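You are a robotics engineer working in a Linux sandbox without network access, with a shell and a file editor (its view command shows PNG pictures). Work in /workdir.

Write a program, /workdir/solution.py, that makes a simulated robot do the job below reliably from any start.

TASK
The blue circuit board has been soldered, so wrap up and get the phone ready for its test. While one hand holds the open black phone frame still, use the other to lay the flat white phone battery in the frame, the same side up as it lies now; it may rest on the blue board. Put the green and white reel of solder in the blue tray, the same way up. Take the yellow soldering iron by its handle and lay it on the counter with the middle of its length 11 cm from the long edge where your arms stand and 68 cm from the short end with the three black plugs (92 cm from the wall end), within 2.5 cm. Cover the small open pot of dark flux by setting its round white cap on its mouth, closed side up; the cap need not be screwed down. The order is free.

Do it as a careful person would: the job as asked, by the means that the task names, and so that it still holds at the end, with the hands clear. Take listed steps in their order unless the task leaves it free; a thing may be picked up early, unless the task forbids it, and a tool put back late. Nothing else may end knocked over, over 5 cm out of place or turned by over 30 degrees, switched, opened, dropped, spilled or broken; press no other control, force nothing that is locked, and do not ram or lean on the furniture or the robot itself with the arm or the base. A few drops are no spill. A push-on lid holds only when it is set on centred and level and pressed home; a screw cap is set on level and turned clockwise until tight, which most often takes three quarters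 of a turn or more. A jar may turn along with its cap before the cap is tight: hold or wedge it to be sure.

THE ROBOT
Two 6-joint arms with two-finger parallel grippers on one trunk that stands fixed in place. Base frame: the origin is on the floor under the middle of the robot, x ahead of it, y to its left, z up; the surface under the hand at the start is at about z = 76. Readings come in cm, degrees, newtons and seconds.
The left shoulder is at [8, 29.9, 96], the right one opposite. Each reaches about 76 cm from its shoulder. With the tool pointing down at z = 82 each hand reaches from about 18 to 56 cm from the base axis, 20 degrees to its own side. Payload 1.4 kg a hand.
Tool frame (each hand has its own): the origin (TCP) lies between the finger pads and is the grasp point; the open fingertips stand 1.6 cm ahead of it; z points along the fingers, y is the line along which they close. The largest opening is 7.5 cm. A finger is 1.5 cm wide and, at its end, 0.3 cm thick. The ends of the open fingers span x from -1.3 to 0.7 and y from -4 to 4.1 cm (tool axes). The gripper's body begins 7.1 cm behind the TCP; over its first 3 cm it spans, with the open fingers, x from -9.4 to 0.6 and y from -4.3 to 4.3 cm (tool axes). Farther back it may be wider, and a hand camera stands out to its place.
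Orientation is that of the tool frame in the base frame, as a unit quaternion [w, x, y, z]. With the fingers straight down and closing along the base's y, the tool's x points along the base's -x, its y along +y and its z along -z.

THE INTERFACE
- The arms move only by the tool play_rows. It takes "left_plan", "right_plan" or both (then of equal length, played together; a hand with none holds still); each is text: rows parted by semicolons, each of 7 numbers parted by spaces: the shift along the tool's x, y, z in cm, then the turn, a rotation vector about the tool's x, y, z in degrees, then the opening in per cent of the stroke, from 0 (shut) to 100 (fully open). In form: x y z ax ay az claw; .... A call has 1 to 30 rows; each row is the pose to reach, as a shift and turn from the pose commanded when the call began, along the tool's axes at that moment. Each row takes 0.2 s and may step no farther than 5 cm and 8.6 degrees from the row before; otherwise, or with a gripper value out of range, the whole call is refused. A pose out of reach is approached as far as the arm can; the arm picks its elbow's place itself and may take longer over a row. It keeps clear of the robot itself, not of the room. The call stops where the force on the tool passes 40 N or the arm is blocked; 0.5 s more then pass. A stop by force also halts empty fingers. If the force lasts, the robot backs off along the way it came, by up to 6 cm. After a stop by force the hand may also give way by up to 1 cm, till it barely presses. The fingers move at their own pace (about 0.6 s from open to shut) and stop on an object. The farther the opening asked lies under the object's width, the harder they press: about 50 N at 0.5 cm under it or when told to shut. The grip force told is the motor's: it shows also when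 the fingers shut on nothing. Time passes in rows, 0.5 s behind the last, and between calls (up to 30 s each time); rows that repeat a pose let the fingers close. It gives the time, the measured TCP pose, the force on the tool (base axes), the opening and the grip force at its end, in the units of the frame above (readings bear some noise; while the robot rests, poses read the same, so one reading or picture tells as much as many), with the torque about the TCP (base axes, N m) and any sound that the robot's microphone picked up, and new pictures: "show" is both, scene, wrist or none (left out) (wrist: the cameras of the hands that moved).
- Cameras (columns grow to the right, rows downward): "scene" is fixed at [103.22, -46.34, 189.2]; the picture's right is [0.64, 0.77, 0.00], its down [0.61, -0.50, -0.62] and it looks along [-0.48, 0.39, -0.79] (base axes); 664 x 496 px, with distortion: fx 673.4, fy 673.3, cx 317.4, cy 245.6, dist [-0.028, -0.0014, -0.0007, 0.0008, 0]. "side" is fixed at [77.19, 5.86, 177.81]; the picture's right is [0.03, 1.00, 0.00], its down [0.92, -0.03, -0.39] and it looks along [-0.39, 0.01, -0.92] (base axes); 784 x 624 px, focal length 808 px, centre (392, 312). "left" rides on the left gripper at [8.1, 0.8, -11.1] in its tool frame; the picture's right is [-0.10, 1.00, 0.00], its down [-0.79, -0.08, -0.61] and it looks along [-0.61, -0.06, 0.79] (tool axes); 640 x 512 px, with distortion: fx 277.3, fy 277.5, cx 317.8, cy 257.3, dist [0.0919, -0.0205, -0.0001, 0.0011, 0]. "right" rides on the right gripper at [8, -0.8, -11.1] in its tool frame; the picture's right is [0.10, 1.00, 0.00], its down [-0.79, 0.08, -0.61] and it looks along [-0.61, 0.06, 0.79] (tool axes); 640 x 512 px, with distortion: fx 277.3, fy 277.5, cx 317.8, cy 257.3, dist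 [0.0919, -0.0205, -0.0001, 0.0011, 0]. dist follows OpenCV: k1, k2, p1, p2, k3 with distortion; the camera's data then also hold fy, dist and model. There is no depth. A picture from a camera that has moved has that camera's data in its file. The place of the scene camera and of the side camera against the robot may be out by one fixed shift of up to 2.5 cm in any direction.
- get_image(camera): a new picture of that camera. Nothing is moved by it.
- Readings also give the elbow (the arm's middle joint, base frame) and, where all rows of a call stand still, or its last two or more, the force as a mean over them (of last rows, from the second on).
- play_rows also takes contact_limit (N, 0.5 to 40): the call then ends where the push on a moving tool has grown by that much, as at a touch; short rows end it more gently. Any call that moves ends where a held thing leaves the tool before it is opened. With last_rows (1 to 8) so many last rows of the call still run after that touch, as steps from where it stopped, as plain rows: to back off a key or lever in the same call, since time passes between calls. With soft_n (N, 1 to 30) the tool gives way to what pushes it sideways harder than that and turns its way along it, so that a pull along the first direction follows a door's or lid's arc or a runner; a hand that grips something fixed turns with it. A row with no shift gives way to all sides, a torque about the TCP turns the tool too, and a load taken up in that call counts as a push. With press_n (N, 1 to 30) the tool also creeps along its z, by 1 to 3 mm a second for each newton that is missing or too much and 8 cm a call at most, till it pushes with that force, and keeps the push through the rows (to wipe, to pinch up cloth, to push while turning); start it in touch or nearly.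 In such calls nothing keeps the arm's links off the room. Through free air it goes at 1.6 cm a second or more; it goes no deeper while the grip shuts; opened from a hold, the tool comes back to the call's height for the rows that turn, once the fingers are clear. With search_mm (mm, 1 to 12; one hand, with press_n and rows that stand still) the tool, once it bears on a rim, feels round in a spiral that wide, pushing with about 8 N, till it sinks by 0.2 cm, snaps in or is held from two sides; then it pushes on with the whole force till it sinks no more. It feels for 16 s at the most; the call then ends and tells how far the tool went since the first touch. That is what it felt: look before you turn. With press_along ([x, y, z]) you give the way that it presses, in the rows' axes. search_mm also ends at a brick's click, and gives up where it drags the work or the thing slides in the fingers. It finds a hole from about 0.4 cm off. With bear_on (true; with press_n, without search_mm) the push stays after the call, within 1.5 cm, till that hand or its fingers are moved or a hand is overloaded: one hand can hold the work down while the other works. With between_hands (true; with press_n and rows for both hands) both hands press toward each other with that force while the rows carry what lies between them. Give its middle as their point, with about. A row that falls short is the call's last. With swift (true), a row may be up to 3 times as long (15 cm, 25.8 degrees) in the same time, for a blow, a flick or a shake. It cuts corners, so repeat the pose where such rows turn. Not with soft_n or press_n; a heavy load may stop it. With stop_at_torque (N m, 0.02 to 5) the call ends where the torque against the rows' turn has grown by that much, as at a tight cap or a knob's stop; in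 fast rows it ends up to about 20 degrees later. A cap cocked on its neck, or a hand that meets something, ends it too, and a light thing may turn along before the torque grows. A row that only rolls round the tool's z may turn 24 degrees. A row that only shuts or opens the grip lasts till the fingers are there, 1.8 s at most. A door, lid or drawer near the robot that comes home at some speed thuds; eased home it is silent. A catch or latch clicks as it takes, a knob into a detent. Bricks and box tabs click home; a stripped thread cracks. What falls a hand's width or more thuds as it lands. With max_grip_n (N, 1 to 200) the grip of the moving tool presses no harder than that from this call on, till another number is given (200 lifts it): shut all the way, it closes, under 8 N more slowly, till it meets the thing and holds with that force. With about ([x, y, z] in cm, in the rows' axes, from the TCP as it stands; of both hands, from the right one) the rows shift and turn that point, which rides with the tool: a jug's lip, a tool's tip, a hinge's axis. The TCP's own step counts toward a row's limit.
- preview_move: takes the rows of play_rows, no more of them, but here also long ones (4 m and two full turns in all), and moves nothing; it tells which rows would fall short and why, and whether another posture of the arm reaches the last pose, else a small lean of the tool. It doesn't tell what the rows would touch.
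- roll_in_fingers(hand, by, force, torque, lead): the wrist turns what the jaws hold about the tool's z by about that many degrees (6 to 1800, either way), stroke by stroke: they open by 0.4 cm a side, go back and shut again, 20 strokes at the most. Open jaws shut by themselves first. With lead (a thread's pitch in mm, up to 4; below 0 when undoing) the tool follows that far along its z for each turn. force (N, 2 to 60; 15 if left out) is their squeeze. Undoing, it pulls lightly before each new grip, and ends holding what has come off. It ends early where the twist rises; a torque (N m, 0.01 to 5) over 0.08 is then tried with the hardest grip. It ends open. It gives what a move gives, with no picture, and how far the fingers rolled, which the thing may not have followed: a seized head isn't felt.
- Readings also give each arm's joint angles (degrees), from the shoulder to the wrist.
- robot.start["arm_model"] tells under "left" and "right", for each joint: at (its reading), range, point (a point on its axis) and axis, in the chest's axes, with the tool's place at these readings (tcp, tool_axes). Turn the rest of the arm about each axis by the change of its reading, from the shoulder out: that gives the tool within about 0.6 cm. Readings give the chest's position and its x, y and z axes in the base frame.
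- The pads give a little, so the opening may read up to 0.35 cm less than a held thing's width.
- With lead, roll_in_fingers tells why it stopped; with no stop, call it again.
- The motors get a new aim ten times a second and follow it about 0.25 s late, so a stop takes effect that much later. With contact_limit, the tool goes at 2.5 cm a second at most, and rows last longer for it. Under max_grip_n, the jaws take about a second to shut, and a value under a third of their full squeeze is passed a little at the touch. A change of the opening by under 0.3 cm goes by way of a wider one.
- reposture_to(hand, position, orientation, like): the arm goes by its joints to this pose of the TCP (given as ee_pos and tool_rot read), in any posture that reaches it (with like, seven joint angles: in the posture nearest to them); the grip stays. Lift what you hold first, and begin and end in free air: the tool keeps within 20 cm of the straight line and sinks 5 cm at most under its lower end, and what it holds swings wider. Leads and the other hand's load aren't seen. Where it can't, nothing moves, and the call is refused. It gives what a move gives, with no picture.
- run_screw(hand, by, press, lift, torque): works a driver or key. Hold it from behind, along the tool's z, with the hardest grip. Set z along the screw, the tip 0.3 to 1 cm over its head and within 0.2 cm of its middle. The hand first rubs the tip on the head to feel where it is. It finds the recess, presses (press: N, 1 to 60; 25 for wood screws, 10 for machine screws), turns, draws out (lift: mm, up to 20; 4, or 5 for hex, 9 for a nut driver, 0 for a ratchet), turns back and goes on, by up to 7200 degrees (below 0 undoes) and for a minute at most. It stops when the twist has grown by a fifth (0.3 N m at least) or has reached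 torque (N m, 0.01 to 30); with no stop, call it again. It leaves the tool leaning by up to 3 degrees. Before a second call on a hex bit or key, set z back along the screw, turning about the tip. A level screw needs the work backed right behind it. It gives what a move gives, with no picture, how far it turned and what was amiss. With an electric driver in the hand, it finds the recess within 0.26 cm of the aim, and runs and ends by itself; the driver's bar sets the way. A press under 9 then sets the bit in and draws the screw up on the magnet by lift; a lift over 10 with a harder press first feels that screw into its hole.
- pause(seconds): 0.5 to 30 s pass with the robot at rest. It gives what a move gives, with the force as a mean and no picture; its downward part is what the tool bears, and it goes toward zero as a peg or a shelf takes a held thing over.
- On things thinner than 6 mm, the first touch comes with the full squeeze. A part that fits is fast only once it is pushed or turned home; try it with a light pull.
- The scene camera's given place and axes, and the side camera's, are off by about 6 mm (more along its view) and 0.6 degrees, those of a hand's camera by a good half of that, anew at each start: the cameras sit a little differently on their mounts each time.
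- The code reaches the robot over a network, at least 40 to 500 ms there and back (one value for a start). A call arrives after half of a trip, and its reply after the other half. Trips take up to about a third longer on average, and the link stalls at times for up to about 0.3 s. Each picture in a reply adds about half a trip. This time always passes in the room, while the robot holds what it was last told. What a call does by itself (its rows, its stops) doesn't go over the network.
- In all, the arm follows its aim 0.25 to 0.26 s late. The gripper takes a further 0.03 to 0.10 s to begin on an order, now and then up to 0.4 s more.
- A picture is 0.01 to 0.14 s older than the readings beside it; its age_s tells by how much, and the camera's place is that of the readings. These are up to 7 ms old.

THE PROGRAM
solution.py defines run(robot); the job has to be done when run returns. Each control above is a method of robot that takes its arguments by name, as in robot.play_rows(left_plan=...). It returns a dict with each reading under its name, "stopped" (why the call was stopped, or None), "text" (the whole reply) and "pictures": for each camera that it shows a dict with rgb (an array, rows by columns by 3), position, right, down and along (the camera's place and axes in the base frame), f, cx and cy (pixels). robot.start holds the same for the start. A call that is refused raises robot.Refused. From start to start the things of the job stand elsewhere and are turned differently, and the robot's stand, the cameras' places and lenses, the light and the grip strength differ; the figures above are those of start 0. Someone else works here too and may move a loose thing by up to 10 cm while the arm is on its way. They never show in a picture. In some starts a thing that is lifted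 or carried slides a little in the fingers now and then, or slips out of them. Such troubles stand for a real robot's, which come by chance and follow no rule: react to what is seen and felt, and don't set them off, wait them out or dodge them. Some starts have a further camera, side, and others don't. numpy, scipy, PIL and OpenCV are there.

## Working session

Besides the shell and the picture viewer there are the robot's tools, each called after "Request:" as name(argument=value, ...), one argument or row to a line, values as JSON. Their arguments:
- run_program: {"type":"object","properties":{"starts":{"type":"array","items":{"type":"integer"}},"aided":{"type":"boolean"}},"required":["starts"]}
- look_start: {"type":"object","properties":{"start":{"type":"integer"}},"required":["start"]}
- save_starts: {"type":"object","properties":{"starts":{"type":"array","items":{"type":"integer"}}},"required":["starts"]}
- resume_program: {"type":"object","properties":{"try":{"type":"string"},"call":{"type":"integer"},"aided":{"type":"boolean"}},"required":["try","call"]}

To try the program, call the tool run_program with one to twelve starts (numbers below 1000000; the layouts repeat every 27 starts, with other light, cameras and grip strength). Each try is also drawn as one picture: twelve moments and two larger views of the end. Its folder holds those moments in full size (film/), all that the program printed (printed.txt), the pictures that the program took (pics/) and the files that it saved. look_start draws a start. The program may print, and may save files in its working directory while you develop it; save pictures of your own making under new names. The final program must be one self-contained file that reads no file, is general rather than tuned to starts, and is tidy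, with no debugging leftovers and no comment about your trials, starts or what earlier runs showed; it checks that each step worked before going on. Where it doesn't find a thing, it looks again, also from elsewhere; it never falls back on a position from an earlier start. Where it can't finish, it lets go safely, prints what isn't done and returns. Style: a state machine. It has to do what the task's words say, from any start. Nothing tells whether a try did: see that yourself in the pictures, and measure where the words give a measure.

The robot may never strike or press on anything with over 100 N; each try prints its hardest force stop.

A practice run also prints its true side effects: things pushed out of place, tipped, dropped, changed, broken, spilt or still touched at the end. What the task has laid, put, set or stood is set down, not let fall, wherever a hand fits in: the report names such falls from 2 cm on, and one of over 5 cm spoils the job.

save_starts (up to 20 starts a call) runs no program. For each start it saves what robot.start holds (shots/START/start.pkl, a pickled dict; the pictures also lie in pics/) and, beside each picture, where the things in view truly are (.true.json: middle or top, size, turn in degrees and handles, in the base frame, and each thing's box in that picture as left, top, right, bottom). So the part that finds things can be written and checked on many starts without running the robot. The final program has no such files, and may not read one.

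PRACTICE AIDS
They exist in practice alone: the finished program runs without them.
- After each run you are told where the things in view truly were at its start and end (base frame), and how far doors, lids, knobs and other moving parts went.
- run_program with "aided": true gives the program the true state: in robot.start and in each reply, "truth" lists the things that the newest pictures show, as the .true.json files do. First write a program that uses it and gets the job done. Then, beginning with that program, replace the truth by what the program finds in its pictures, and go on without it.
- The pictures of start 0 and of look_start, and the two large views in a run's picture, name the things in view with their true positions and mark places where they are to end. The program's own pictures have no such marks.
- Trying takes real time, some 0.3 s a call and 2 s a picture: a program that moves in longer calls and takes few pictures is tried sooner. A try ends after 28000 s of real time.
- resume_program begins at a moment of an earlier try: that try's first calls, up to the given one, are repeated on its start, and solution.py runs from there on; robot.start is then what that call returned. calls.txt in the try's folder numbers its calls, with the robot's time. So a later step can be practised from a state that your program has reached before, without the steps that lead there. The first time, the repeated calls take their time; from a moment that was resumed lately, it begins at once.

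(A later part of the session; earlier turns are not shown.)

```bash
cd /workdir; cat dev/parts/70_job.py
```

```text
# ---------------------------------------------------------------- the four chores

def confirm(kind, place, view, slack):
    """Make sure from close by that a thing still lies where it was seen. Gives its pose in this view."""
    here, around = (kind.search([view], place, radius, 20) for radius in (0.4 * slack, slack + 1.5))
    dbg("   here", here[0], around[0])  # DBG
    score, seen = here if here[0] > 0.6 * around[0] else around
    turned = abs(wrap(yaw_of(seen) - yaw_of(place), kind.period)) if kind.period else 0
    dbg("   confirm", kind.name, score, (seen - place)[:2, 3], turned)  # DBG
    if score < 0.25 * kind.least or apart(seen, place) > slack or turned > 12:
        raise Trouble(f"the {kind.name} is no longer where it was")
    return seen


class Ground:
    """What lies on the counter around a point."""

    def __init__(self, views, point, radius):
        self.grid = Grid.around(point, radius, 0.15)
        self.found = traits(*mosaic(views, self.grid, 0.3), self.grid)

    def share(self, trait, points):
        """How much of this trait there is at those of the points that were seen."""
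        cells = self.grid.cell(points)
        return self.found[trait][cells].sum() / (self.found["seen"][cells].sum() + 1)


def patch(xs, ys):
    return np.array([(x, y, 0) for x in xs for y in ys])


class Chore:
    """One thing to be carried to its goal by one hand."""

    kind = target = None  # the thing, and what it is to end in or on
    side, force, lean, rolls = "left", 15, 28, (0,)
    litter = "no white"  # the trait of what the fingertips should not come down on
    hover = 0.0  # of the fingertips over the thing's base; at 0 they feel for it
    lift, slack = 3.0, 0.8  # how high it is carried, and how far a close look may place it from a look from above

    def __init__(self, job):
        self.places, self.job = job.places, job
        self.arm = getattr(job.rig, self.side)
        self.kinds = [kind for kind in (self.target, self.kind) if kind]
        self.tries, self.done = 0, False

    @property
    def known(self):
        return all(kind in self.places for kind in self.kinds)

    def grips(self):
        """Ways to take the thing: offset along it, turn of the hand against it, its width there, and a cost."""
        yaw = yaw_of(self.places[self.kind])
        return [(0, turned - yaw, 2 * self.kind.body.half[0], (turned / 90) ** 2) for turned in range(-60, 61, 15)]

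    def goals(self):
        """Poses in which the thing may end, each with a cost."""
        raise NotImplementedError

    def fulfilled(self):
        raise NotImplementedError

    def crowding(self, hand, gap):
        """The cost of coming near other things with the hand in this pose."""
        if POT not in self.places or self.target is POT:
            return 0
        pot = np.array([(*xy, z) for xy in POT.body.outline(1.0)[0] for z in (2, 3.5, POT.height)])
        return 30 * ramp(clearance(hand, gap, apply(self.places[POT], pot)), 1.2, 0) ** 2

    def check_target(self, view):
        """Make sure, with the thing held over its target, that the target is still there."""

    def see(self, views, kind):
        """Pose of the thing or its target in these views, or None. Where it is expected, a faint trace will do."""
        return self.job.find(kind, views, self.places[kind], ((13, 1), (1, 0.45)))

    def round_goals(self, base):
        place, target = self.places[self.kind], self.places[self.target]
        return [(flat_pose(*target[:2, 3], yaw_of(place) + turned, target[2, 3] + base), 0)
                for turned in range(-60, 61, 20)]


class LayIron(Chore):
    kind, force, lean, rolls, litter, hover, slack = IRON, 35, 30, (0, 8, 16), "dark", 0.4, 3.5
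    wish = "lay the soldering iron at its place on the counter"

    @property
    def spot(self):
        return self.job.corner @ pose((11, 68, 0))

    def grips(self):
        return [(offset, turned, 2.0, abs(offset + 1) / 3) for offset in (0, -1, -2.5, -4) for turned in (0, 180)]

    def goals(self):
        """Across the counter, tip to the front, the iron has most room and its cord hardly moves."""
        ground = Ground(sum(self.job.overview.values(), []), self.spot[:2, 3], 16)
        outline = patch(np.linspace(-13.5, 13.5, 40), (-1.5, 0, 1.5))
        goals = []
        for yaw in range(130, 250, 10):
            for aside in (-1, 0, 1):
                goal = self.spot @ flat_pose(0, 0, yaw, 0) @ pose((0, aside, 0))
                points = apply(goal, outline)
                points = points[apply(np.linalg.inv(self.job.corner), points)[:, 0] > 1]
                taken = ground.share("dark", points) + ground.share("blue", points)
                cost = 25 * taken + ((yaw - 190) / 25) ** 2 + 0.6 * abs(aside)
                goals += [(goal @ pose_about(np.array([0, 0, 1.1]), (np.radians(spin), 0, 0)), cost + abs(spin) / 40)
                          for spin in range(-24, 25, 8)]
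        return goals

    def fulfilled(self):
        return apart(self.places[IRON], self.spot) < 1.8


class StowReel(Chore):
    kind, target, side, force, litter, hover, lift, slack = REEL, TRAY, "right", 20, "blue", 1.2, 3.6, 1.0
    wish = "put the reel of solder in the tray"

    def see(self, views, kind):
        """The reel's y is laid through the print on its label."""
        place = super().see(views, kind)
        if place is None or kind is TRAY:
            return place
        ring = np.outer(np.arange(0.9, 1.95, 0.1), np.exp(1j * np.radians(np.arange(0, 360, 4)))).ravel()
        points = apply(place, np.c_[ring.real, ring.imag, np.full(len(ring), REEL.height)])
        shade = sum(view.sample(view.rgb, view.project(points)).mean((1, 2)) for view in views)
        return place @ flat_pose(0, 0, np.degrees(np.angle(shade @ ring ** 2)) / 2, 0)

    def grips(self):
        """The stiff end of the wire sticks out at a fixed angle to the print; a finger on it would tip the reel."""
        return [(offset, turned, width, cost + 4 * ramp(abs(wrap(turned - 33, 180)), 45, 25))
                for offset, turned, width, cost in super().grips()]

    def goals(self):
        return self.round_goals(0.4)

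    def check_target(self, view):
        floor = apply(self.places[TRAY], patch(np.linspace(-4, 4, 17), np.linspace(-5, 5, 21)))
        dbg("   tray", Ground([view], floor.mean(0), 8).share("blue", floor))  # DBG
        if Ground([view], floor.mean(0), 8).share("blue", floor) < 0.8:
            raise Trouble("the tray is no longer where it was")

    def fulfilled(self):
        reel = np.linalg.inv(self.places[TRAY]) @ self.places[REEL]
        return (np.abs(reel[:3, 3]) < (2.0, 5.0, 1.0)).all() and tilt_of(reel) < 8


class FitBattery(Chore):
    kind, target, force, lean = BATTERY, FRAME, 20, 26
    wish = "lay the battery in the phone frame while the other hand holds it"
    press, frame_was_held = None, False

    @property
    def frame(self):
        """The frame's pose, with x pointing away from the hand that holds it."""
        frame = self.places[FRAME]
        return frame if frame[1, 0] > 0 else frame @ flat_pose(0, 0, 180, 0)

    def grips(self):
        across = [(offset, turned, 4.5, offset ** 2 / 2) for offset in (0, -0.7, 0.7, -1.4, 1.4) for turned in (0, 180)]
        return across + [(0, turned, 6.3, 1.5) for turned in (90, 270)]

    def goals(self):
        if IRON in self.places:
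            iron = apply(np.linalg.inv(self.frame) @ self.places[IRON], patch(np.linspace(-13, 13, 27), [0]))
            if FRAME.body.distance(iron[:, 0], iron[:, 1]).min() < 0:
                raise Trouble("the iron lies over the frame")
        # The other hand presses on the frame's end, swung outward to leave room.
        spot = apply(self.frame, np.array([-7.1, 1.0, FRAME.height]))
        self.press = hand_pose(spot, np.clip(yaw_of(self.frame) - 90, -20, 10), 28, 33)
        return [(self.frame @ flat_pose(along, 0, yaw, 0.5), along - 1.6) for yaw in (0, 180) for along in (1.6, 2.3)]

    def crowding(self, hand, gap):
        near = apart(hand, self.frame) < 4
        other_hand = 20 * ramp(clearance(hand, gap, hand_points(self.press, 0)), 2.5, 0) ** 2 if near else 0
        return super().crowding(hand, gap) + other_hand

    def fulfilled(self):
        battery = np.linalg.inv(self.frame) @ self.places[BATTERY]
        corners = apply(battery, patch(*np.outer(BATTERY.body.half, (-1, 1))))
        return self.frame_was_held and (np.abs(corners[:, :2]) < (7.2, 3.7)).all() and battery[2, 3] < 1.0


class CoverPot(Chore):
    kind, target, lift, slack = CAP, POT, 7.5, 0.6
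    wish = "cover the flux pot with its cap"
    SEAT = 4.2  # height of the cap's lower edge when it sits on the pot

    @property
    def on_pot(self):
        return self.places[CAP][2, 3] > COUNTER + 3

    def see(self, views, kind):
        if self.on_pot and self.job.find(POT, views, self.places[POT], ((2, 1),)) is None:
            seat = shifted(self.places[POT], z=self.SEAT)
            guesses = [shifted(seat, *0.25 * way[:2], tilt) @ pose(rotation=turn(tilt * np.cross((0, 0, 1), way)))
                       for way in (flat_pose(0, 0, yaw)[:3, 0] for yaw in range(0, 360, 45)) for tilt in (0, 0.23)]
            cap = max((fit_rim(CAP, guess, views) for guess in guesses), key=lambda fit: rim_support(CAP, fit, views))
            dbg("   find lid", rim_support(CAP, cap, views), cap[:3, 3], tilt_of(cap), cap[:2, 2])  # DBG
            if rim_support(CAP, cap, views) > 0.55:
                return cap if kind is CAP else flat_pose(*(cap[:2, 3] - 0.75 * cap[:2, 2]), 0, self.places[POT][2, 3])
        place = super().see(views, kind)
        if place is None or abs(place[2, 3] - COUNTER) > 0.6 or tilt_of(place) > 7:
            return place
        # Pictures tell direction better than distance: move it along the line of sight until it stands on the counter.
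        sight = place[:3, 3] + (0, 0, kind.height) - np.mean([view.camera[:3, 3] for view in views], axis=0)
        dbg("   ground", kind.name, sight * (COUNTER - place[2, 3]) / sight[2], tilt_of(place))  # DBG
        return shifted(levelled(place), *sight * (COUNTER - place[2, 3]) / sight[2])

    def goals(self):
        return self.round_goals(self.SEAT)

    def check_target(self, view):
        confirm(POT, self.places[POT], view, 0.8)

    def fulfilled(self):
        return self.on_pot and tilt_of(self.places[CAP]) < 6


class Plan:
    """How a chore's thing is taken and where it is put: the easiest way that keeps clear of other things."""

    def __init__(self, chore, views):
        place = chore.places[chore.kind]
        self.chore, self.cost, self.place = chore, np.inf, place if tilt_of(place) > 5 else levelled(place)
        goals = sorted(chore.goals(), key=lambda goal: goal[1])
        for cost, pick, width, gap in sorted(self.picks(views), key=lambda option: option[0]):
            cost += self.effort(pick, gap) if cost < self.cost else 0
            for goal, extra in goals:
                put = goal @ np.linalg.inv(self.place) @ pick
                total = cost + extra + ((heading(put) - heading(pick)) / 200) ** 2 + (4 * put[2, 1]) ** 2
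                if total < self.cost and (total := total + self.effort(put, min(width + 1.2, STROKE))) < self.cost:
                    self.cost, self.pick, self.goal, self.width, self.gap = total, pick, goal, width, gap
        if self.cost == np.inf:
            raise Trouble(f"no grip on the {chore.kind.name} is in reach")
        put = self.goal @ np.linalg.inv(self.place) @ self.pick  # DBG
        dbg("   plan", self.cost, "heading", heading(self.pick), heading(put), "lean", np.degrees(np.arcsin(-self.pick[2, 0])), "roll", np.degrees(np.arcsin([self.pick[2, 1], put[2, 1]])), "width", self.width, "offset", (np.linalg.inv(self.place) @ self.pick @ np.r_[GRIP_POINT, 1])[0], "goal", self.goal[:3, 3], yaw_of(self.goal))  # DBG

    def picks(self, views):
        """Cost, pose of the hand, width of the thing and opening of the fingers for each way to take it."""
        chore, ground = self.chore, Ground(views, self.place[:2, 3], 10)
        slant = self.place @ np.linalg.inv(levelled(self.place))
        for offset, turned, width, cost in chore.grips():
            gap, seat = min(width + 1.8, STROKE), levelled(self.place) @ flat_pose(offset, 0, turned, 0)
            for side in (-1, 1):
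                swept = patch(np.linspace(-1.0, 0.8, 10), side * np.linspace(width / 2 + 0.3, gap / 2 + 0.6, 7))
                cost += 12 * ground.share(chore.litter, apply(seat, swept))
            for lean in (20, 24, 28, 32, 35, 38):
                for roll in chore.rolls:
                    pick = slant @ hand_pose(seat[:3, 3] + (0, 0, chore.hover), yaw_of(seat), lean, roll, gap)
                    yield cost + ((lean - chore.lean) / 10) ** 2 + (roll / 10) ** 2, pick, width, gap

    def effort(self, hand, gap):
        if abs(heading(hand)) > 118:
            return np.inf
        return strain(self.chore.arm, shifted(hand, z=4)) + self.chore.crowding(hand, gap)


# ---------------------------------------------------------------- the state machine

# Tool position, yaw and lean of the left and of the right hand for the pictures that take in the whole counter.
SURVEY = (
    (((40, 32, 97), 0, 0), ((39, -16, 96), 0, 0)),
    (((49, 36, 95), 0, 7), ((49, -16, 94), 20, 10)),
    (((54, 36, 91), 10, 20), ((47, -6, 91), 65, 20)),
    (((49, 22, 92), 55, 10), ((50, -24, 91), 0, 15)),
    (((47, 32, 91), -65, 15), ((55, -34, 93), 0, 20)),
    (((48, 14, 94), -20, 9), ((47, -30, 94), -45, 5)),
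    (((55, 10, 91), -25, 25), ((45, -55, 93), -25, 12)),
    (((41, 13, 96), 0, 1), ((38, -48, 96), -15, 0)),
)
SURVEY_SHIFTS = ((0, 0, 0), (-3, 2, 1), (0, -2, -1))
ASIDES = ((3, -9), (6, -6), (9, -3))  # of the camera for two pictures from above; each survey brings another pair
MOST_TRIES = 6
MOST_TRIES = 3  # DBG


class Job:
    """Each state is a method that returns the next state."""

    def __init__(self, robot):
        self.rig = Rig(robot)
        self.places, self.overview, self.corner = {}, {}, None
        self.chores = [chore(self) for chore in (LayIron, StowReel, FitBattery, CoverPot)]
        self.chore = self.plan = self.views = self.in_hand = self.seat = self.low_side = None
        self.surveys, self.reviews, self.calibrated, self.pressing = 0, 0, False, False
        self.troubles = self.setbacks = 0  # in all, and in a row

    def run(self):
        state = self.survey
        while state and self.setbacks < 8:
            dbg(state.__name__, self.chore.kind.name if self.chore else "")  # DBG
            try:
                state, self.setbacks = state(), 0
            except (Trouble, ValueError, cv2.error) as trouble:  # the last two come of pictures too poor to work with
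                print(f"{state.__name__}: {trouble}")
                self.troubles, self.setbacks = self.troubles + 1, self.setbacks + 1
                state = self.recover if self.setbacks < 5 and state != self.finish else self.finish
        for chore in self.chores:
            if not chore.done:
                print("Not done:", chore.wish)

    def find(self, kind, views, guess, rounds):
        """Pose of a thing in these views, or None. Each round has a radius and asks a share of the usual score."""
        for radius, share in rounds:
            guesses = [at_height(guess, COUNTER + base) for base in kind.bases]
            fits = [kind.search(views, each, radius, corner=self.corner) for each in guesses]
            score, place = max(fits, key=lambda fit: fit[0])
            dbg("   find", kind.name, score, place[:3, 3], yaw_of(place))  # DBG
            if score >= share * kind.least:
                return place
        return None

    def survey(self):
        """Look over the whole counter: calibrate the arms on it, then find its corner and the things."""
        rig, shift = self.rig, SURVEY_SHIFTS[self.surveys % len(SURVEY_SHIFTS)]
        self.surveys += 1
        if self.surveys > 8:
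            return self.finish
        views = []
        for arm in rig.arms:
            rig.park(arm)
        for spots in SURVEY:
            rig.move({arm: shifted(tool_pose(*spot), *shift) for arm, spot in zip(rig.arms, spots)}, 0.8)
            views.append(rig.look(*rig.arms))
        self.overview = {arm: list(own) for arm, own in zip(rig.arms, zip(*views))}
        if not self.calibrated:
            if not all(calibrate(arm, own) for arm, own in self.overview.items()):
                return self.survey
            join(rig.right, self.overview[rig.right], self.overview[rig.left])
            self.calibrated = True
            dbg("   errors", *[repr(arm.errors.tolist()) for arm in rig.arms])  # DBG
        if self.corner is None:
            self.corner = counter_corner(self.overview[rig.left], self.overview[rig.right])
            if self.corner is None:
                return self.survey
            dbg("   corner", apply(self.corner, np.array([11, 68, 0])))  # DBG
        for chore in self.chores:
            for kind in () if chore.done else chore.kinds:
                rounds = [(28, 1), (42, 1)] + [(28, 0.6)] * (self.surveys > 1 and kind not in self.places)
                middle = flat_pose(53, 25 if chore.side == "left" else -26)  # of what that hand has seen
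                place = self.find(kind, self.overview[chore.arm], middle, rounds)
                if place is not None:
                    self.places[kind] = place
        if not all(chore.known for chore in self.chores) and self.surveys < len(SURVEY_SHIFTS):
            return self.survey
        return self.choose

    def choose(self):
        for self.chore in self.chores:
            if self.chore.known and not self.chore.done and self.chore.tries <= MOST_TRIES:
                for arm in self.rig.arms:
                    if arm is not self.chore.arm:
                        self.rig.park(arm)
                return self.locate
        return self.review

    def look_down(self, arm, place):
        self.rig.rise(arm, TRAVEL)
        arm.opening = 100.0
        views = []
        for aside in ASIDES[self.surveys % len(ASIDES)]:
            self.rig.go(arm, viewpoint(arm, place[:3, 3], aside), 0.8)
            views += self.rig.look(arm)
        return views

    def locate(self):
        """Look at the thing and its target from above. This also tells whether the chore is done."""
        chore, seen_from = self.chore, None
        for kind in chore.kinds:
            for _ in range(2):
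                if seen_from is None or apart(seen_from, self.places[kind]) > 4:
                    seen_from = self.places[kind]
                    self.views = self.look_down(chore.arm, seen_from)
                place = chore.see(self.views, kind)
                if place is None:
                    chore.tries += 1
                    return self.survey
                self.places[kind] = place
                if apart(seen_from, place) <= 4:
                    break
        chore.done = chore.fulfilled()
        chore.tries += not chore.done
        if chore.done or chore.tries > MOST_TRIES:
            return self.choose
        return self.face_cap if chore.kind is CAP and chore.on_pot else self.approach

    def approach(self):
        rig, chore, arm = self.rig, self.chore, self.chore.arm
        self.plan = plan = Plan(chore, self.views)
        arm.opening = 100 * plan.gap / STROKE
        rig.go(arm, at_height(plan.pick, max(TRAVEL, plan.pick[2, 3] + 6)))
        rig.go(arm, shifted(plan.pick, z=3.8), 0.5)
        confirm(chore.kind, plan.place, *rig.look(arm), chore.slack * (3 + chore.tries) / 4)
        return self.grasp

    def grasp(self):
        rig, chore, arm, plan = self.rig, self.chore, self.chore.arm, self.plan
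        height = rig.lower(arm, plan.pick, -0.2 if chore.hover else 0.8)
        dbg("   height", height)  # DBG
        if height > 0.7:
            raise Trouble(f"the fingers met something beside the {chore.kind.name}")
        if chore.kind is CAP:  # ease off: pressed fingertips skid as they close, and may drag it from its known place
            rig.move({arm: shifted(arm.tool, z=0.9)})
            dbg("      eased", arm.tool[2, 3] - plan.pick[2, 3] - height)  # DBG
        before = arm.tool
        rig.grip(arm, 0, chore.force)
        self.views = rig.look(arm)
        dbg("      skid", (arm.tool - before)[:3, 3])  # DBG
        dbg("   gap", arm.gap)  # DBG
        if chore.kind is CAP and apart(before, arm.tool) > 0.3:
            raise Trouble("the hand skidded as it closed on the cap")
        if not plan.width - 0.55 < arm.gap < plan.width + 0.35:
            raise Trouble(f"the fingers did not close on the {chore.kind.name}")
        self.in_hand = np.linalg.inv(arm.tool) @ plan.place
        self.in_hand[1, 3] -= apply(self.in_hand, np.array([0, 0, chore.kind.height / 2]))[1]  # the fingers centre it
        plan.pick = arm.tool
        return self.lift

    @property
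    def put(self):
        return self.plan.goal @ np.linalg.inv(self.in_hand)

    def check_load(self):
        if self.chore.arm.gap < self.plan.width - 0.8:
            raise Trouble(f"the {self.chore.kind.name} slipped out of the fingers")

    def lift(self):
        chore, plan = self.chore, self.plan
        lift = chore.lift
        way = np.linspace(plan.place[:2, 3], plan.goal[:2, 3], 20)
        if POT in self.places and np.linalg.norm(way - self.places[POT][:2, 3], axis=1).min() < 6.5:
            lift = max(lift, POT.height + 1.6)
        self.rig.rise(chore.arm, plan.pick[2, 3] + max(COUNTER + lift - plan.place[2, 3], 2))
        self.check_load()
        return self.hold if chore.target is FRAME else self.carry

    def hold(self):
        """With the battery waiting beside the frame, the other hand presses the frame's near corner down."""
        rig, frame, press, arm = self.rig, self.chore.frame, self.chore.press, self.rig.right
        rig.go(rig.left, at_height(shifted(self.put, *10 * frame[:3, 0]), rig.left.tool[2, 3]), 0.6)
        self.check_load()
        rig.go(arm, at_height(press, TRAVEL + 2))
        press = shifted(press, *(confirm(FRAME, frame, *rig.look(arm), 2.0) - frame)[:2, 3])
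        arm.opening = 0.0
        rig.go(arm, shifted(press, z=3.5), 0.3)
        rig.lower(arm, press, 0.8)
        dbg("   height", arm.tool[2, 3] - press[2, 3], arm.force)  # DBG
        self.pressing = True
        rig.bear(arm, PRESS)
        dbg("   height", arm.tool[2, 3] - press[2, 3], arm.force)  # DBG
        if not -0.45 < arm.tool[2, 3] - press[2, 3] < 1.0:
            raise Trouble("the fingers missed the frame")
        self.chore.frame_was_held = True
        return self.carry

    def carry(self):
        rig, chore, arm = self.rig, self.chore, self.chore.arm
        rig.go(arm, at_height(self.put, arm.tool[2, 3]), 0.6)
        view, = rig.look(arm)
        self.check_load()
        body = np.array([(*xy, z) for xy in chore.kind.body.outline(0.5)[0] for z in (0, chore.kind.height)])
        view.hide(apply(arm.tool @ self.in_hand, body), 3)
        chore.check_target(view)
        return self.cover if chore.target is POT else self.set_down

    def let_go(self, arm):
        self.rig.grip(arm, arm.gap + (0.8 if self.pressing else 1.2))
        self.in_hand = None
        self.rig.rise(arm, max(TRAVEL, arm.tool[2, 3] + 4))

    def release_frame(self):
        if self.pressing:
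            self.pressing = False
            self.rig.bear(self.rig.right, -PRESS)
            self.rig.bear(self.rig.right, -2.7, give=(0, 1, 0, 0, 0, 0))  # the shoulder alone lifts the hand off
        if self.chore and self.chore.target is FRAME:
            self.rig.park(self.rig.right)

    def set_down(self):
        rig, chore, arm = self.rig, self.chore, self.chore.arm
        height = rig.lower(arm, self.put, 1.0)
        dbg("   height", height)  # DBG
        self.check_load()
        if not -1.0 < height < 1.5:
            raise Trouble(f"the {chore.kind.name} did not come to rest where it should")
        self.places[chore.kind] = self.plan.goal
        self.let_go(arm)
        self.release_frame()
        return self.locate

    def cover(self):
        """The cap fits closely, so it is laid on the rim a little to one side, from where a finger slides it home."""
        rig, arm, self.seat, self.low_side = self.rig, self.chore.arm, self.put, 1
        over_rim = shifted(self.seat @ pose((0.1, 0.18, 0)), z=POT.height - CoverPot.SEAT + 0.45)
        height = rig.lower(arm, over_rim, 0, push=0.2)  # pressed on the rim, the soft arm would creep forward
        self.check_load()
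        if height > 0.6:
            raise Trouble("the cap did not come down to the pot")
        ahead = np.cross(over_rim[:3, 1], (0, 0, 1))  # this way no finger keeps the cap from tipping off
        for _ in range(8):
            if abs((arm.tool - over_rim)[:3, 3] @ ahead) < 0.14:
                break
            rig.move({arm: over_rim}, share=0.6)
            dbg("      centre", (arm.tool - over_rim)[:3, 3])  # DBG
        else:
            raise Trouble("the cap could not be held over the middle of the pot")
        dbg("   height", height, (np.linalg.inv(self.seat) @ arm.tool)[:3, 3])  # DBG
        rig.grip(arm, self.plan.width + 0.5)
        self.places[CAP], self.in_hand = self.plan.goal, None
        return self.nudge

    def face_cap(self):
        """Bring a finger over the low side of a cap that lies askew on the pot."""
        arm, low = self.chore.arm, self.places[CAP][:3, 2] * (1, 1, 0)
        low /= np.linalg.norm(low)
        middle = self.places[POT][:3, 3] + (0, 0, CoverPot.SEAT)
        hands = [hand_pose(middle, yaw, lean) for yaw in range(-80, 81, 10) for lean in (20, 28, 35)]
        self.seat = min(hands, key=lambda hand: strain(arm, hand) - 8 * abs(hand[:3, 1] @ low))
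        self.low_side = np.sign(self.seat[:3, 1] @ low)
        dbg("   heading", heading(self.seat), self.seat[:3, 1] @ low)  # DBG
        self.rig.go(arm, shifted(self.seat, z=4), 0.6)
        return self.nudge

    def nudge(self):
        """With the hand off centre, close the fingers so far that one pushes the cap a little past the pot's middle."""
        rig, arm, width = self.rig, self.chore.arm, 2 * CAP.body.half[0]
        rig.grip(arm, width + 2.4)
        rig.lower(arm, self.seat @ pose((0, -0.5 * self.low_side, 0)), -0.1)
        aside = -self.low_side * (np.linalg.inv(self.seat) @ arm.tool)[1, 3]
        dbg("   nudge", (np.linalg.inv(self.seat) @ arm.tool)[:3, 3])  # DBG
        rig.grip(arm, width + 2 * max(aside - 0.17, 0))
        self.let_go(arm)
        return self.locate

    def recover(self):
        """Put back what is still in the hand, or failing that set it down where it is, and draw both hands back."""
        rig, chore = self.rig, self.chore
        self.release_frame()
        if self.in_hand is not None:
            arm, pick = chore.arm, self.plan.pick
            rig.grip(arm, 0, chore.force)
            if arm.gap > self.plan.width - 0.8:
                if self.setbacks < 3:
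                    rig.rise(arm, max(self.put[2, 3], pick[2, 3]) + 2.5)
                    rig.go(arm, at_height(pick, arm.tool[2, 3]), 0.6)
                rig.lower(arm, pick if self.setbacks < 3 else at_height(arm.tool, pick[2, 3]), 1.0)
            self.places[chore.kind] = at_height(arm.tool @ self.in_hand, COUNTER)
            self.let_go(arm)
        for arm in rig.arms:
            if arm.opening < 100:
                self.let_go(arm)
            rig.rise(arm, TRAVEL)
        if self.troubles > 25:
            return self.finish
        return self.survey if self.corner is None else self.choose

    def review(self):
        """Look at everything once more, as a later chore may have disturbed an earlier one."""
        self.reviews += 1
        if self.reviews > 1:
            return self.finish
        for chore in self.chores[:-1]:
            chore.done = False
        return self.choose

    def finish(self):
        for arm in self.rig.arms:
            self.rig.park(arm)
        return None


def run(robot):
    Job(robot).run()
```

```bash
cd /workdir; cat dev/parts/10_head.py dev/parts/20_arm.py dev/parts/60_rig.py; cat dev/x_cap2.py dev/build.sh dev/final.sh dev/aim4.py
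```

```text
"""Wrap up a phone repair: lay the iron down, stow the solder, fit the battery and cover the flux pot.

The hands' cameras first look over the counter. Those pictures calibrate the arms, whose readings are some degrees
out, and show the counter's corner and the things. Each chore then passes through the states

    locate -> approach -> grasp -> lift -> (hold) -> carry -> set_down, or cover -> nudge -> locate

and counts as done only once `locate` sees it done. A step that goes wrong leads to `recover` and a fresh look.
Lengths are in cm, and poses are 4 x 4 transforms in the base frame.
"""

import cv2
import numpy as np
from scipy.spatial import ConvexHull

COUNTER = 76.0  # height of the counter top


# ---------------------------------------------------------------- geometry

def turn(vector):
    """Rotation matrix of a rotation vector in radians."""
    return cv2.Rodrigues(np.asarray(vector, float))[0]


def turn_vector(matrix):
    """Rotation vector of a rotation matrix."""
    sine = np.array([matrix[2, 1] - matrix[1, 2], matrix[0, 2] - matrix[2, 0], matrix[1, 0] - matrix[0, 1]]) / 2
    size = np.linalg.norm(sine)
    angle = np.arctan2(size, (np.trace(matrix) - 1) / 2)
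    if angle > 3:
        return cv2.Rodrigues(np.ascontiguousarray(matrix))[0].ravel()
    return sine * (angle / size if size > 1e-12 else 1)


def pose(position=(0, 0, 0), rotation=np.eye(3)):
    result = np.eye(4)
    result[:3, :3], result[:3, 3] = rotation, position
    return result


def small_pose(values):
    return pose(values[:3], turn(values[3:]))


def pose_vector(transform):
    return np.r_[transform[:3, 3], turn_vector(transform[:3, :3])]


def pose_about(point, vector):
    rotation = turn(vector)
    return pose(point - rotation @ point, rotation)


def apply(transform, points):
    return points @ transform[:3, :3].T + transform[:3, 3]


def nearest_rotation(columns):
    u, _, v = np.linalg.svd(np.array(columns, float).T)
    return u @ v


def flat_pose(x, y, yaw=0.0, z=COUNTER):
    """Pose of a thing that lies flat, yaw in degrees."""
    return pose((x, y, z), turn((0, 0, np.radians(yaw))))


def yaw_of(transform):
    return np.degrees(np.arctan2(transform[1, 0], transform[0, 0]))


def tilt_of(transform):
    return np.degrees(np.arccos(min(transform[2, 2], 1)))


def levelled(transform):
    return flat_pose(*transform[:2, 3], yaw_of(transform), transform[2, 3])


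def tool_pose(position, yaw=0.0, lean=0.0, roll=0.0):
    """Fingers down, then swung sideways by roll, forward by lean and round the vertical by yaw."""
    yaw, lean, roll = np.radians([yaw, lean, roll])
    return pose(position, turn((0, 0, yaw)) @ turn((0, -lean, 0)) @ turn((roll, 0, 0)) @ np.diag([-1.0, 1, -1]))


def shifted(transform, x=0.0, y=0.0, z=0.0):
    return pose((x, y, z)) @ transform


def difference(start, end):
    """Distance in cm and angle in degrees between two poses."""
    return (np.linalg.norm(end[:3, 3] - start[:3, 3]),
            np.degrees(np.linalg.norm(turn_vector(start[:3, :3].T @ end[:3, :3]))))


# ---------------------------------------------------------------- the arms

class Arm:
    """Kinematics of one arm, with the errors that part its readings from its true pose."""

    # One standard deviation of: joint offsets, shift and tilt of the arm's foot, shift and tilt of the camera.
    SPREAD = np.r_[np.radians([1, 0.7, 0.7, 2.5, 2.5, 2.5]), [0.7] * 3, np.radians([0.5] * 3),
                   [0.25, 0.25, 0.4], np.radians([0.4] * 3)]
    PLAY = np.radians([0.14, 0, 0, 0.06, 0.05, 0])  # how far each link trails its motor, either way

    def __init__(self, side, start):
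        model = start["arm_model"][side]
        chest = np.array(start["chest position"], float)
        self.side = side
        self.region = (28, 78, -25, 62) if side == "left" else (28, 78, -82, 25)  # of the counter that it can see
        self.used = [i for i, axis in enumerate(model["axis"]) if any(axis)]
        self.zero = np.radians(model["at"])[self.used]
        self.limits = np.radians(model["range"])[self.used]
        self.axes = np.array(model["axis"])[self.used]
        self.axes /= np.linalg.norm(self.axes, axis=1, keepdims=True)
        self.points = np.array(model["point"])[self.used] + chest
        self.home = pose(model["tcp"] + chest, nearest_rotation(model["tool_axes"]))
        self.errors = np.zeros(len(self.SPREAD))
        self.opening, self.joints = 100.0, np.radians(start[side + "_joint angles"])[self.used]
        self.update(start)

    def update(self, reply):
        w, *vector = reply[self.side + "_tool_rot"]
        angle = 2 * np.arctan2(np.linalg.norm(vector), w)
        motors = np.radians(reply[self.side + "_joint angles"])[self.used]
        self.joints = np.clip(self.joints, motors - self.PLAY, motors + self.PLAY)
        self.backlash = self.forward(self.joints)[0] @ np.linalg.inv(self.forward(motors)[0])
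        rotation = turn(np.array(vector) * angle / np.linalg.norm(vector))
        self.read = self.backlash @ pose(reply[self.side + "_ee_pos"], rotation)
        self.gap = reply[self.side + "_finger_gap"]
        self.force = np.array(reply[self.side + "_wrist_force"])  # DBG

    def forward(self, joints):
        """Tool pose and Jacobian of the flawless arm."""
        chain, axes, points = np.eye(4), [], []
        for axis, point, angle in zip(self.axes, self.points, joints - self.zero):
            axes.append(chain[:3, :3] @ axis)
            points.append(apply(chain, point))
            chain = chain @ pose_about(point, axis * angle)
        tool = chain @ self.home
        return tool, np.vstack([np.cross(axes, tool[:3, 3] - np.array(points)).T, np.transpose(axes)])

    def inverse(self, target, joints=None):
        """Joint angles at which the flawless arm has this pose, and by how much it falls short."""
        joints = np.radians([0, 45, 70, 50, 90, 0]) if joints is None else joints
        weight = np.array([1, 1, 1, 20, 20, 20])
        for _ in range(25):
            tool, jacobian = self.forward(joints)
            miss = weight * np.r_[target[:3, 3] - tool[:3, 3], turn_vector(target[:3, :3] @ tool[:3, :3].T)]
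            if np.linalg.norm(miss) < 1e-3:
                break
            jacobian = jacobian * weight[:, None]
            step = np.linalg.solve(jacobian.T @ jacobian + 0.3 * np.eye(6), jacobian.T @ miss)
            joints = np.clip(joints + step * min(1, 0.5 / np.abs(step).max()), *self.limits.T)
        return joints, np.linalg.norm(miss)

    def foot(self, errors):
        return shifted(pose_about(self.points[1], errors[9:12]), *errors[6:9])

    def correction(self, joints, errors):
        """The transform that takes a pose as read to the true one."""
        return self.foot(errors) @ self.forward(joints + errors[:6])[0] @ np.linalg.inv(self.forward(joints)[0])

    @property
    def tool(self):
        return self.correction(self.joints, self.errors) @ self.read

    def joints_for(self, target, near=None):
        """Joint readings at which the tool truly has this pose, and by how much it falls short."""
        joints, short = self.inverse(np.linalg.inv(self.foot(self.errors)) @ target, near)
        return joints - self.errors[:6], short

    def reading_for(self, target):
        """The pose that is read when the tool truly has this one."""
        return np.linalg.inv(self.correction(self.joints_for(target)[0], self.errors)) @ target


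# ---------------------------------------------------------------- motion

STROKE = 7.5  # widest opening of the fingers
GRIP_POINT = np.array([0.05, 0, 1.2])  # between the ends of the pads, in the tool frame
GIVE = (0, 1, 1, 3, 3, 3)  # how soft each joint is, against the shoulder
PRESS = 1.8  # how far a hand that holds a thing down is aimed below it: some 6 N
TRAVEL = COUNTER + 10  # lowest height of the tool at which it passes over all that stands on the counter


class Trouble(Exception):
    """A step went wrong; the message says how."""


def wrap(angle, period=360):
    return (angle + period / 2) % period - period / 2


def heading(tool):
    return np.degrees(np.arctan2(-tool[0, 1], tool[1, 1]))


def at_height(transform, z):
    return shifted(transform, z=z - transform[2, 3])


def apart(first, second):
    """Level distance between two poses."""
    return np.linalg.norm(first[:2, 3] - second[:2, 3])


def hand_pose(point, yaw, lean, roll=0.0, gap=0.0):
    """The grip point stands over this point, and the lower fingertip reaches down to its height."""
    hand = tool_pose(point, yaw, lean, roll) @ pose(-GRIP_POINT)
    return shifted(hand, z=point[2] - apply(hand, np.array([0.6, -np.sign(roll) * gap / 2, 1.6]))[2])


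def strain(arm, hand):
    """How near this pose brings the arm to its limits, or its elbow to straight; infinite if it is out of reach."""
    joints, short = arm.joints_for(hand)
    room = np.degrees(np.minimum(joints - arm.limits[:, 0], arm.limits[:, 1] - joints)) - (0, 0, 24, 0, 0, 0)
    return np.inf if short > 0.05 or room.min() < 3 else np.sum((8 / room) ** 2)


def in_reach(arm, hand):
    """This pose, drawn back toward the shoulder if it would overstretch the arm."""
    inward = (arm.points[1] - hand[:3, 3]) * (1, 1, 0)
    drawn = (shifted(hand, *back * inward / np.linalg.norm(inward)) for back in np.arange(0, 8, 0.5))
    return next((each for each in drawn if strain(arm, each) < np.inf), hand)


def hand_points(hand, gap):
    """Points all over a hand."""
    shares = np.linspace(0, 1, 5)[:, None, None, None]
    solids = [solid + shares * (solid[:, None] - solid) for solid in hand_solids(gap)]
    return apply(hand, np.vstack([solid.reshape(-1, 3) for solid in solids]))


def clearance(hand, gap, points):
    """How far these points stay from a hand."""
    local = np.c_[apply(np.linalg.inv(hand), points), np.ones(len(points))]
    return min((local @ ConvexHull(solid).equations.T).max(1).min() for solid in hand_solids(gap))


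def viewpoint(arm, point, aside, height=22):
    """A pose from which the hand's camera looks down on this point, as steeply as the arm's reach allows."""
    yaw = np.degrees(np.arctan2(*(point - arm.points[0])[1::-1]))
    for lean in range(0, 50, 4):
        back = height * np.tan(np.radians(lean + 18))
        eye = apply(flat_pose(*point[:2], yaw), np.array([-back, aside, height]))
        target = tool_pose(eye, yaw, lean) @ pose(-CAMERA)
        if strain(arm, target) < 0.3:
            break
    return target


class Rig:
    """Moves the arms to true poses, feels for contact and takes pictures."""

    def __init__(self, robot):
        self.robot = robot
        self.arms = self.left, self.right = [Arm(side, robot.start) for side in ("left", "right")]

    def play(self, rows, **options):
        plans = {}
        for arm, own in rows.items():
            lines = (" ".join(f"{value:.3f}" for value in (*row, arm.opening)) for row in own)
            plans[arm.side + "_plan"] = "; ".join(lines)
        try:
            reply = self.robot.play_rows(**plans, **options)
        except self.robot.Refused as refusal:
            raise Trouble(f"a move was refused: {refusal}") from refusal
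        for arm in self.arms:
            arm.update(reply)
        if reply["stopped"]:
            raise Trouble(f"a move was stopped: {reply['stopped']}")
        return reply

    def look(self, *arms):
        """Views from these hands, once they are at rest."""
        for _ in range(4):
            before = [np.r_[arm.joints, arm.gap / 20] for arm in arms]
            reply = self.play({arm: np.zeros((1, 6)) for arm in arms}, show="wrist")
            if np.abs(np.subtract(before, [np.r_[arm.joints, arm.gap / 20] for arm in arms])).max() < 0.03:
                break
        return [View(arm, reply["pictures"][arm.side]) for arm in arms]

    def step(self, steps, pace, share=1.0):
        """Shift and turn each tool by its step, given in its own frame, or by that share of it."""
        ways = {arm: share * np.repeat([1, 180 / np.pi], 3) * pose_vector(step) for arm, step in steps.items()}
        length = max(max(np.linalg.norm(way[:3]) / 4, np.linalg.norm(way[3:]) / 8) for way in ways.values())
        count = min(int(length / pace) + 1, 30)
        self.play({arm: np.outer(np.arange(1, count + 1) / count, way) for arm, way in ways.items()})

    def move(self, targets, pace=1.0, share=1.0):
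        """Take each arm straight to its target, or that share of the way."""
        readings = {arm: arm.reading_for(in_reach(arm, target)) for arm, target in targets.items()}
        self.step({arm: np.linalg.inv(arm.read) @ reading for arm, reading in readings.items()}, pace, share)

    def bear(self, arm, depth, give=GIVE):
        """Press harder, or ease off. Each joint's aim turns as far as the load bends it, so the fingertips stay put."""
        tool, jacobian = arm.forward(arm.joints)
        joints = arm.joints - depth * np.multiply(give, jacobian[2]) / jacobian[2, 1] ** 2
        self.step({arm: np.linalg.inv(tool) @ arm.forward(joints)[0]}, 0.25)

    def go(self, arm, target, pace=1.0):
        """Move one arm, turning the way that its wrist allows."""
        swing = heading(target) - heading(arm.tool)
        if abs(swing) > 150:
            self.move({arm: pose_about(arm.tool[:3, 3], (0, 0, np.radians(swing / 2))) @ arm.tool}, pace)
        self.move({arm: target}, pace)

    def rise(self, arm, z):
        """Go straight up to this height; from the counter in short steps, as the joints come free one by one."""
        start = arm.tool
        for _ in range(20):
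            height = arm.tool[2, 3]
            if height > z - 0.5:
                break
            creeping = height < min(start[2, 3] + 0.5, TRAVEL - 3)
            self.move({arm: at_height(start, height + 0.6 if creeping else z)}, 0.4)
            dbg("      rise", arm.tool[:3, 3] - start[:3, 3])  # DBG

    def grip(self, arm, gap, force=200):
        """Open or shut the fingers. A thing that shifts between them can end the call early, so it gets a second go."""
        arm.opening = 100 * min(gap / STROKE, 1)
        try:
            self.play({arm: np.zeros((3, 6))}, max_grip_n=force)
        except Trouble:
            dbg("   regrip")  # DBG
            self.play({arm: np.zeros((3, 6))}, max_grip_n=force)

    def lower(self, arm, target, depth, push=0.55):
        """Go down through the target, by this depth at most, until something bears the hand.

        The joints are soft, so a touch shows in that the hand lags behind its command: near the target, by `push`.
        Gives the height over the target at which the hand came to rest.
        """
        lag = 0.0
        for _ in range(40):
            height = arm.tool[2, 3] - target[2, 3]
            if height < -depth or lag > max(push, 2.1 * ramp(height, 0.15, 1.2)):
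                return height
            stride, share = np.clip(height - 1.2, 0.3, 1.0), 1.0 if apart(arm.tool, target) > 0.35 else 0.6
            self.move({arm: at_height(target, arm.tool[2, 3] - stride / share)}, share=share)
            sunk = height - (arm.tool[2, 3] - target[2, 3])
            lag = 0.0 if sunk > 0.6 * stride else lag + stride - sunk
            dbg("      lower", arm.tool[:3, 3] - target[:3, 3], "lag", lag, "ang", difference(arm.tool, target)[1])  # DBG
            if apart(arm.tool, target) > 2:
                break
        raise Trouble("the hand was hindered on its way down")

    def park(self, arm):
        self.rise(arm, TRAVEL)
        arm.opening = 100.0
        self.go(arm, tool_pose((36, np.copysign(34, arm.points[0][1]), 97)))


_init = Job.__init__


def _cap_only(self, robot):
    _init(self, robot)
    self.chores = self.chores[3:]


Job.__init__ = _cap_only
Job.review = lambda self: None
#!/bin/bash
# usage: build.sh [extra files]  -> solution.py with the logging wrapper
cd /workdir && cat dev/parts/*.py "$@" dev/logwrap.py > solution.py && python3 -c "import solution"
#!/bin/bash
# the tidy program: the parts without their debugging lines
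cd /workdir && cat dev/parts/*.py | grep -v '# DBG' > solution.py && python3 -c "import solution" && ! grep -n 'dbg\|DBG' solution.py
import sys; sys.path.insert(0,'dev')
from off import *
for run in sorted(sum([glob.glob('runs/%s_start*'%k) for k in sys.argv[1:]],[])):
    tr=open(run+'/trace.txt').read()
    m=re.search(r'\[(\d+)\] cover cap(.*?)\[(\d+)\]    height (\S+)',tr,re.S)
    if not m: continue
    L=pickle.load(open(run+'/log.pkl','rb')); c=int(m[3])
    def T(i,n):
        x=[t['centre'] for t in L[i][2].get('truth',[]) if t['name']==n]
        return np.array(x[0]) if x else np.full(3,np.nan)
    print(run[5:].ljust(14),'h',m[4],*[(T(i,'white flux pot cap')-T(i,'small flux pot')-(0,0,2.825)) for i in (c,c+1,c+2)])
```

```bash
cd /workdir; ls runs/049_start1035; cat runs/049_start1035/trace.txt | cut -c1-220 | tail -70; python3 dev/aim4.py 049
```

```text
calls.txt
film
film.png
log.pkl
pics
printed.txt
solution.py
trace.txt
[60]    confirm cap 0.26 [0.27 0.02] 0
[60] grasp cap
[61]       lower [-0.06 -0.01  3.43] lag 0.00 ang 0.18
[62]       lower [-0.01  0.01  2.54] lag 0.00 ang 0.19
[63]       lower [-0.07  0.    1.54] lag 0.00 ang 0.05
[64]       lower [-0.11  0.03  1.13] lag 0.00 ang 0.30
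[65]       lower [0.07 0.11 0.9 ] lag 0.00 ang 0.35
[66]       lower [0.03 0.08 0.7 ] lag 0.00 ang 0.32
[67]       lower [-0.12 -0.03  0.37] lag 0.00 ang 0.17
[68]       lower [-0.16 -0.07  0.19] lag 0.12 ang 0.24
[69]       lower [-0.17 -0.07  0.16] lag 0.39 ang 0.24
[70]       lower [-0.13 -0.1   0.13] lag 0.66 ang 0.34
[70]    height 0.13
[71]       eased 0.19
[73]       skid [ 0.02  0.06 -0.09]
[73]    gap 3.37
[73] lift cap
[74]       rise [ 0.05 -0.01  0.06]
[75]       rise [-0.4  -0.17  0.15]
[76]       rise [-0.09 -0.07  0.72]
[77]       rise [ 0.2  -0.02  7.7 ]
[77] carry cap
[79]    here 0.60 0.60
[79]    confirm pot 0.60 [-0.04 -0.03] 0
[79] cover cap
[80]       lower [ 0.04 -0.07  2.89] lag 0.00 ang 0.46
[81]       lower [ 0.14 -0.04  2.04] lag 0.00 ang 0.25
[82]       lower [0.04 0.   1.16] lag 0.00 ang 0.23
[83]       lower [0.09 0.04 0.8 ] lag 0.00 ang 0.06
[84]       lower [-0.12  0.01  0.36] lag 0.00 ang 0.28
[85]       lower [-0.2   0.03 -0.07] lag 0.00 ang 0.53
[86]       centre [-0.17 -0.03 -0.06]
[87]       centre [ 0.08 -0.04  0.01]
[87]    height -0.07 [-0.43  0.16 -0.8 ]
[88] nudge cap
[90]       lower [0.12 0.2  0.57] lag 0.00 ang 0.29
[91]       lower [0.1  0.06 0.46] lag 0.19 ang 0.35
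[92]       lower [-0.09 -0.04  0.12] lag 0.00 ang 0.40
[93]       lower [-0.11 -0.   -0.02] lag 0.15 ang 0.16
[93]    nudge [ 0.1  -0.53 -0.03]
[96]       rise [-0.07 -0.02  0.05]
[97]       rise [-0.21 -0.01  0.26]
[98]       rise [-0.07  0.    0.54]
[99]       rise [-0.13  0.04  3.55]
[99] locate cap
[103]    find pot 0.71 [57.29 32.18 76.03] 0.00
[103]    find pot 0.71 [57.29 32.18 76.03] 0.00
[103]    ground pot [ 0.02 -0.   -0.03] 0.00
[103]    find pot 0.71 [57.29 32.18 76.04] 0.00
[103]    find cap 0.22 [49.52 42.19 75.8 ] -0.20
[103]    find cap 0.04 [57.52 32.25 76.06] 0.13
[103] survey cap
[121]    find pot 0.43 [57.29 32.05 75.92] 0.00
[121]    find cap 0.16 [64.6  31.1  76.15] -0.04
[121]    find cap 0.16 [64.6  31.1  76.15] -0.04
[121] choose cap
[122] locate cap
[126]    find pot 0.64 [57.11 32.12 76.18] 0.00
[126]    find pot 0.64 [57.11 32.12 76.18] 0.00
[126]    ground pot [ 0.15 -0.03 -0.18] 0.00
[126]    find pot 0.65 [57.11 32.12 76.18] 0.00
[126]    find cap 0.21 [46.25 38.84 76.  ] -0.00
[126]    find cap 0.04 [57.71 30.81 76.01] 0.03
[126] survey cap
[144]    find pot 0.51 [57.2  32.07 76.  ] 0.00
[144]    find cap 0.18 [64.67 31.09 76.16] 0.22
[144]    find cap 0.18 [64.67 31.09 76.16] 0.22
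[144] choose cap
[144] <lambda> cap
[144] !! Not done: cover the flux pot with its cap
049_start1017  h -0.10 [0.   0.1  0.28] [ 0.    0.   -0.42] [ 0.    0.   -0.42]
049_start1024  h -0.03 [0.1  0.2  0.47] [ 0.1   0.3  -0.12] [ 0.1   0.3  -0.12]
049_start1028  h -0.13 [-0.1   0.    0.28] [ 0.    0.   -0.42] [ 0.    0.   -0.42]
049_start1030  h -0.11 [-0.1   0.1   0.38] [ 0.    0.   -0.42] [ 0.    0.   -0.42]
049_start1031  h -0.39 [-0.1   0.1   0.08] [ 0.    0.   -0.42] [ 0.    0.   -0.42]
049_start1032  h -0.12 [0.   0.   0.28] [ 0.    0.   -0.42] [ 0.    0.   -0.42]
049_start1034  h -0.24 [0.   0.1  0.17] [ 0.1   0.1  -0.22] [ 0.1   0.1  -0.22]
049_start1035  h -0.07 [0.2  0.2  0.58] [ 3.5   5.9  -4.22] [ 3.5   5.8  -4.22]
049_start120   h -0.10 [-0.2   0.1   0.47] [-0.2   0.1  -0.22] [-0.2   0.1  -0.22]
049_start37    h -0.10 [-0.1   0.1   0.08] [-0.2   0.1  -0.22] [-0.2   0.1  -0.22]
049_start38    h -0.14 [ 0.1  -0.1   0.17] [ 0.    0.   -0.42] [ 0.    0.   -0.42]
049_start41    h -0.13 [0.   0.1  0.28] [ 0.    0.   -0.42] [ 0.    0.   -0.42]
```

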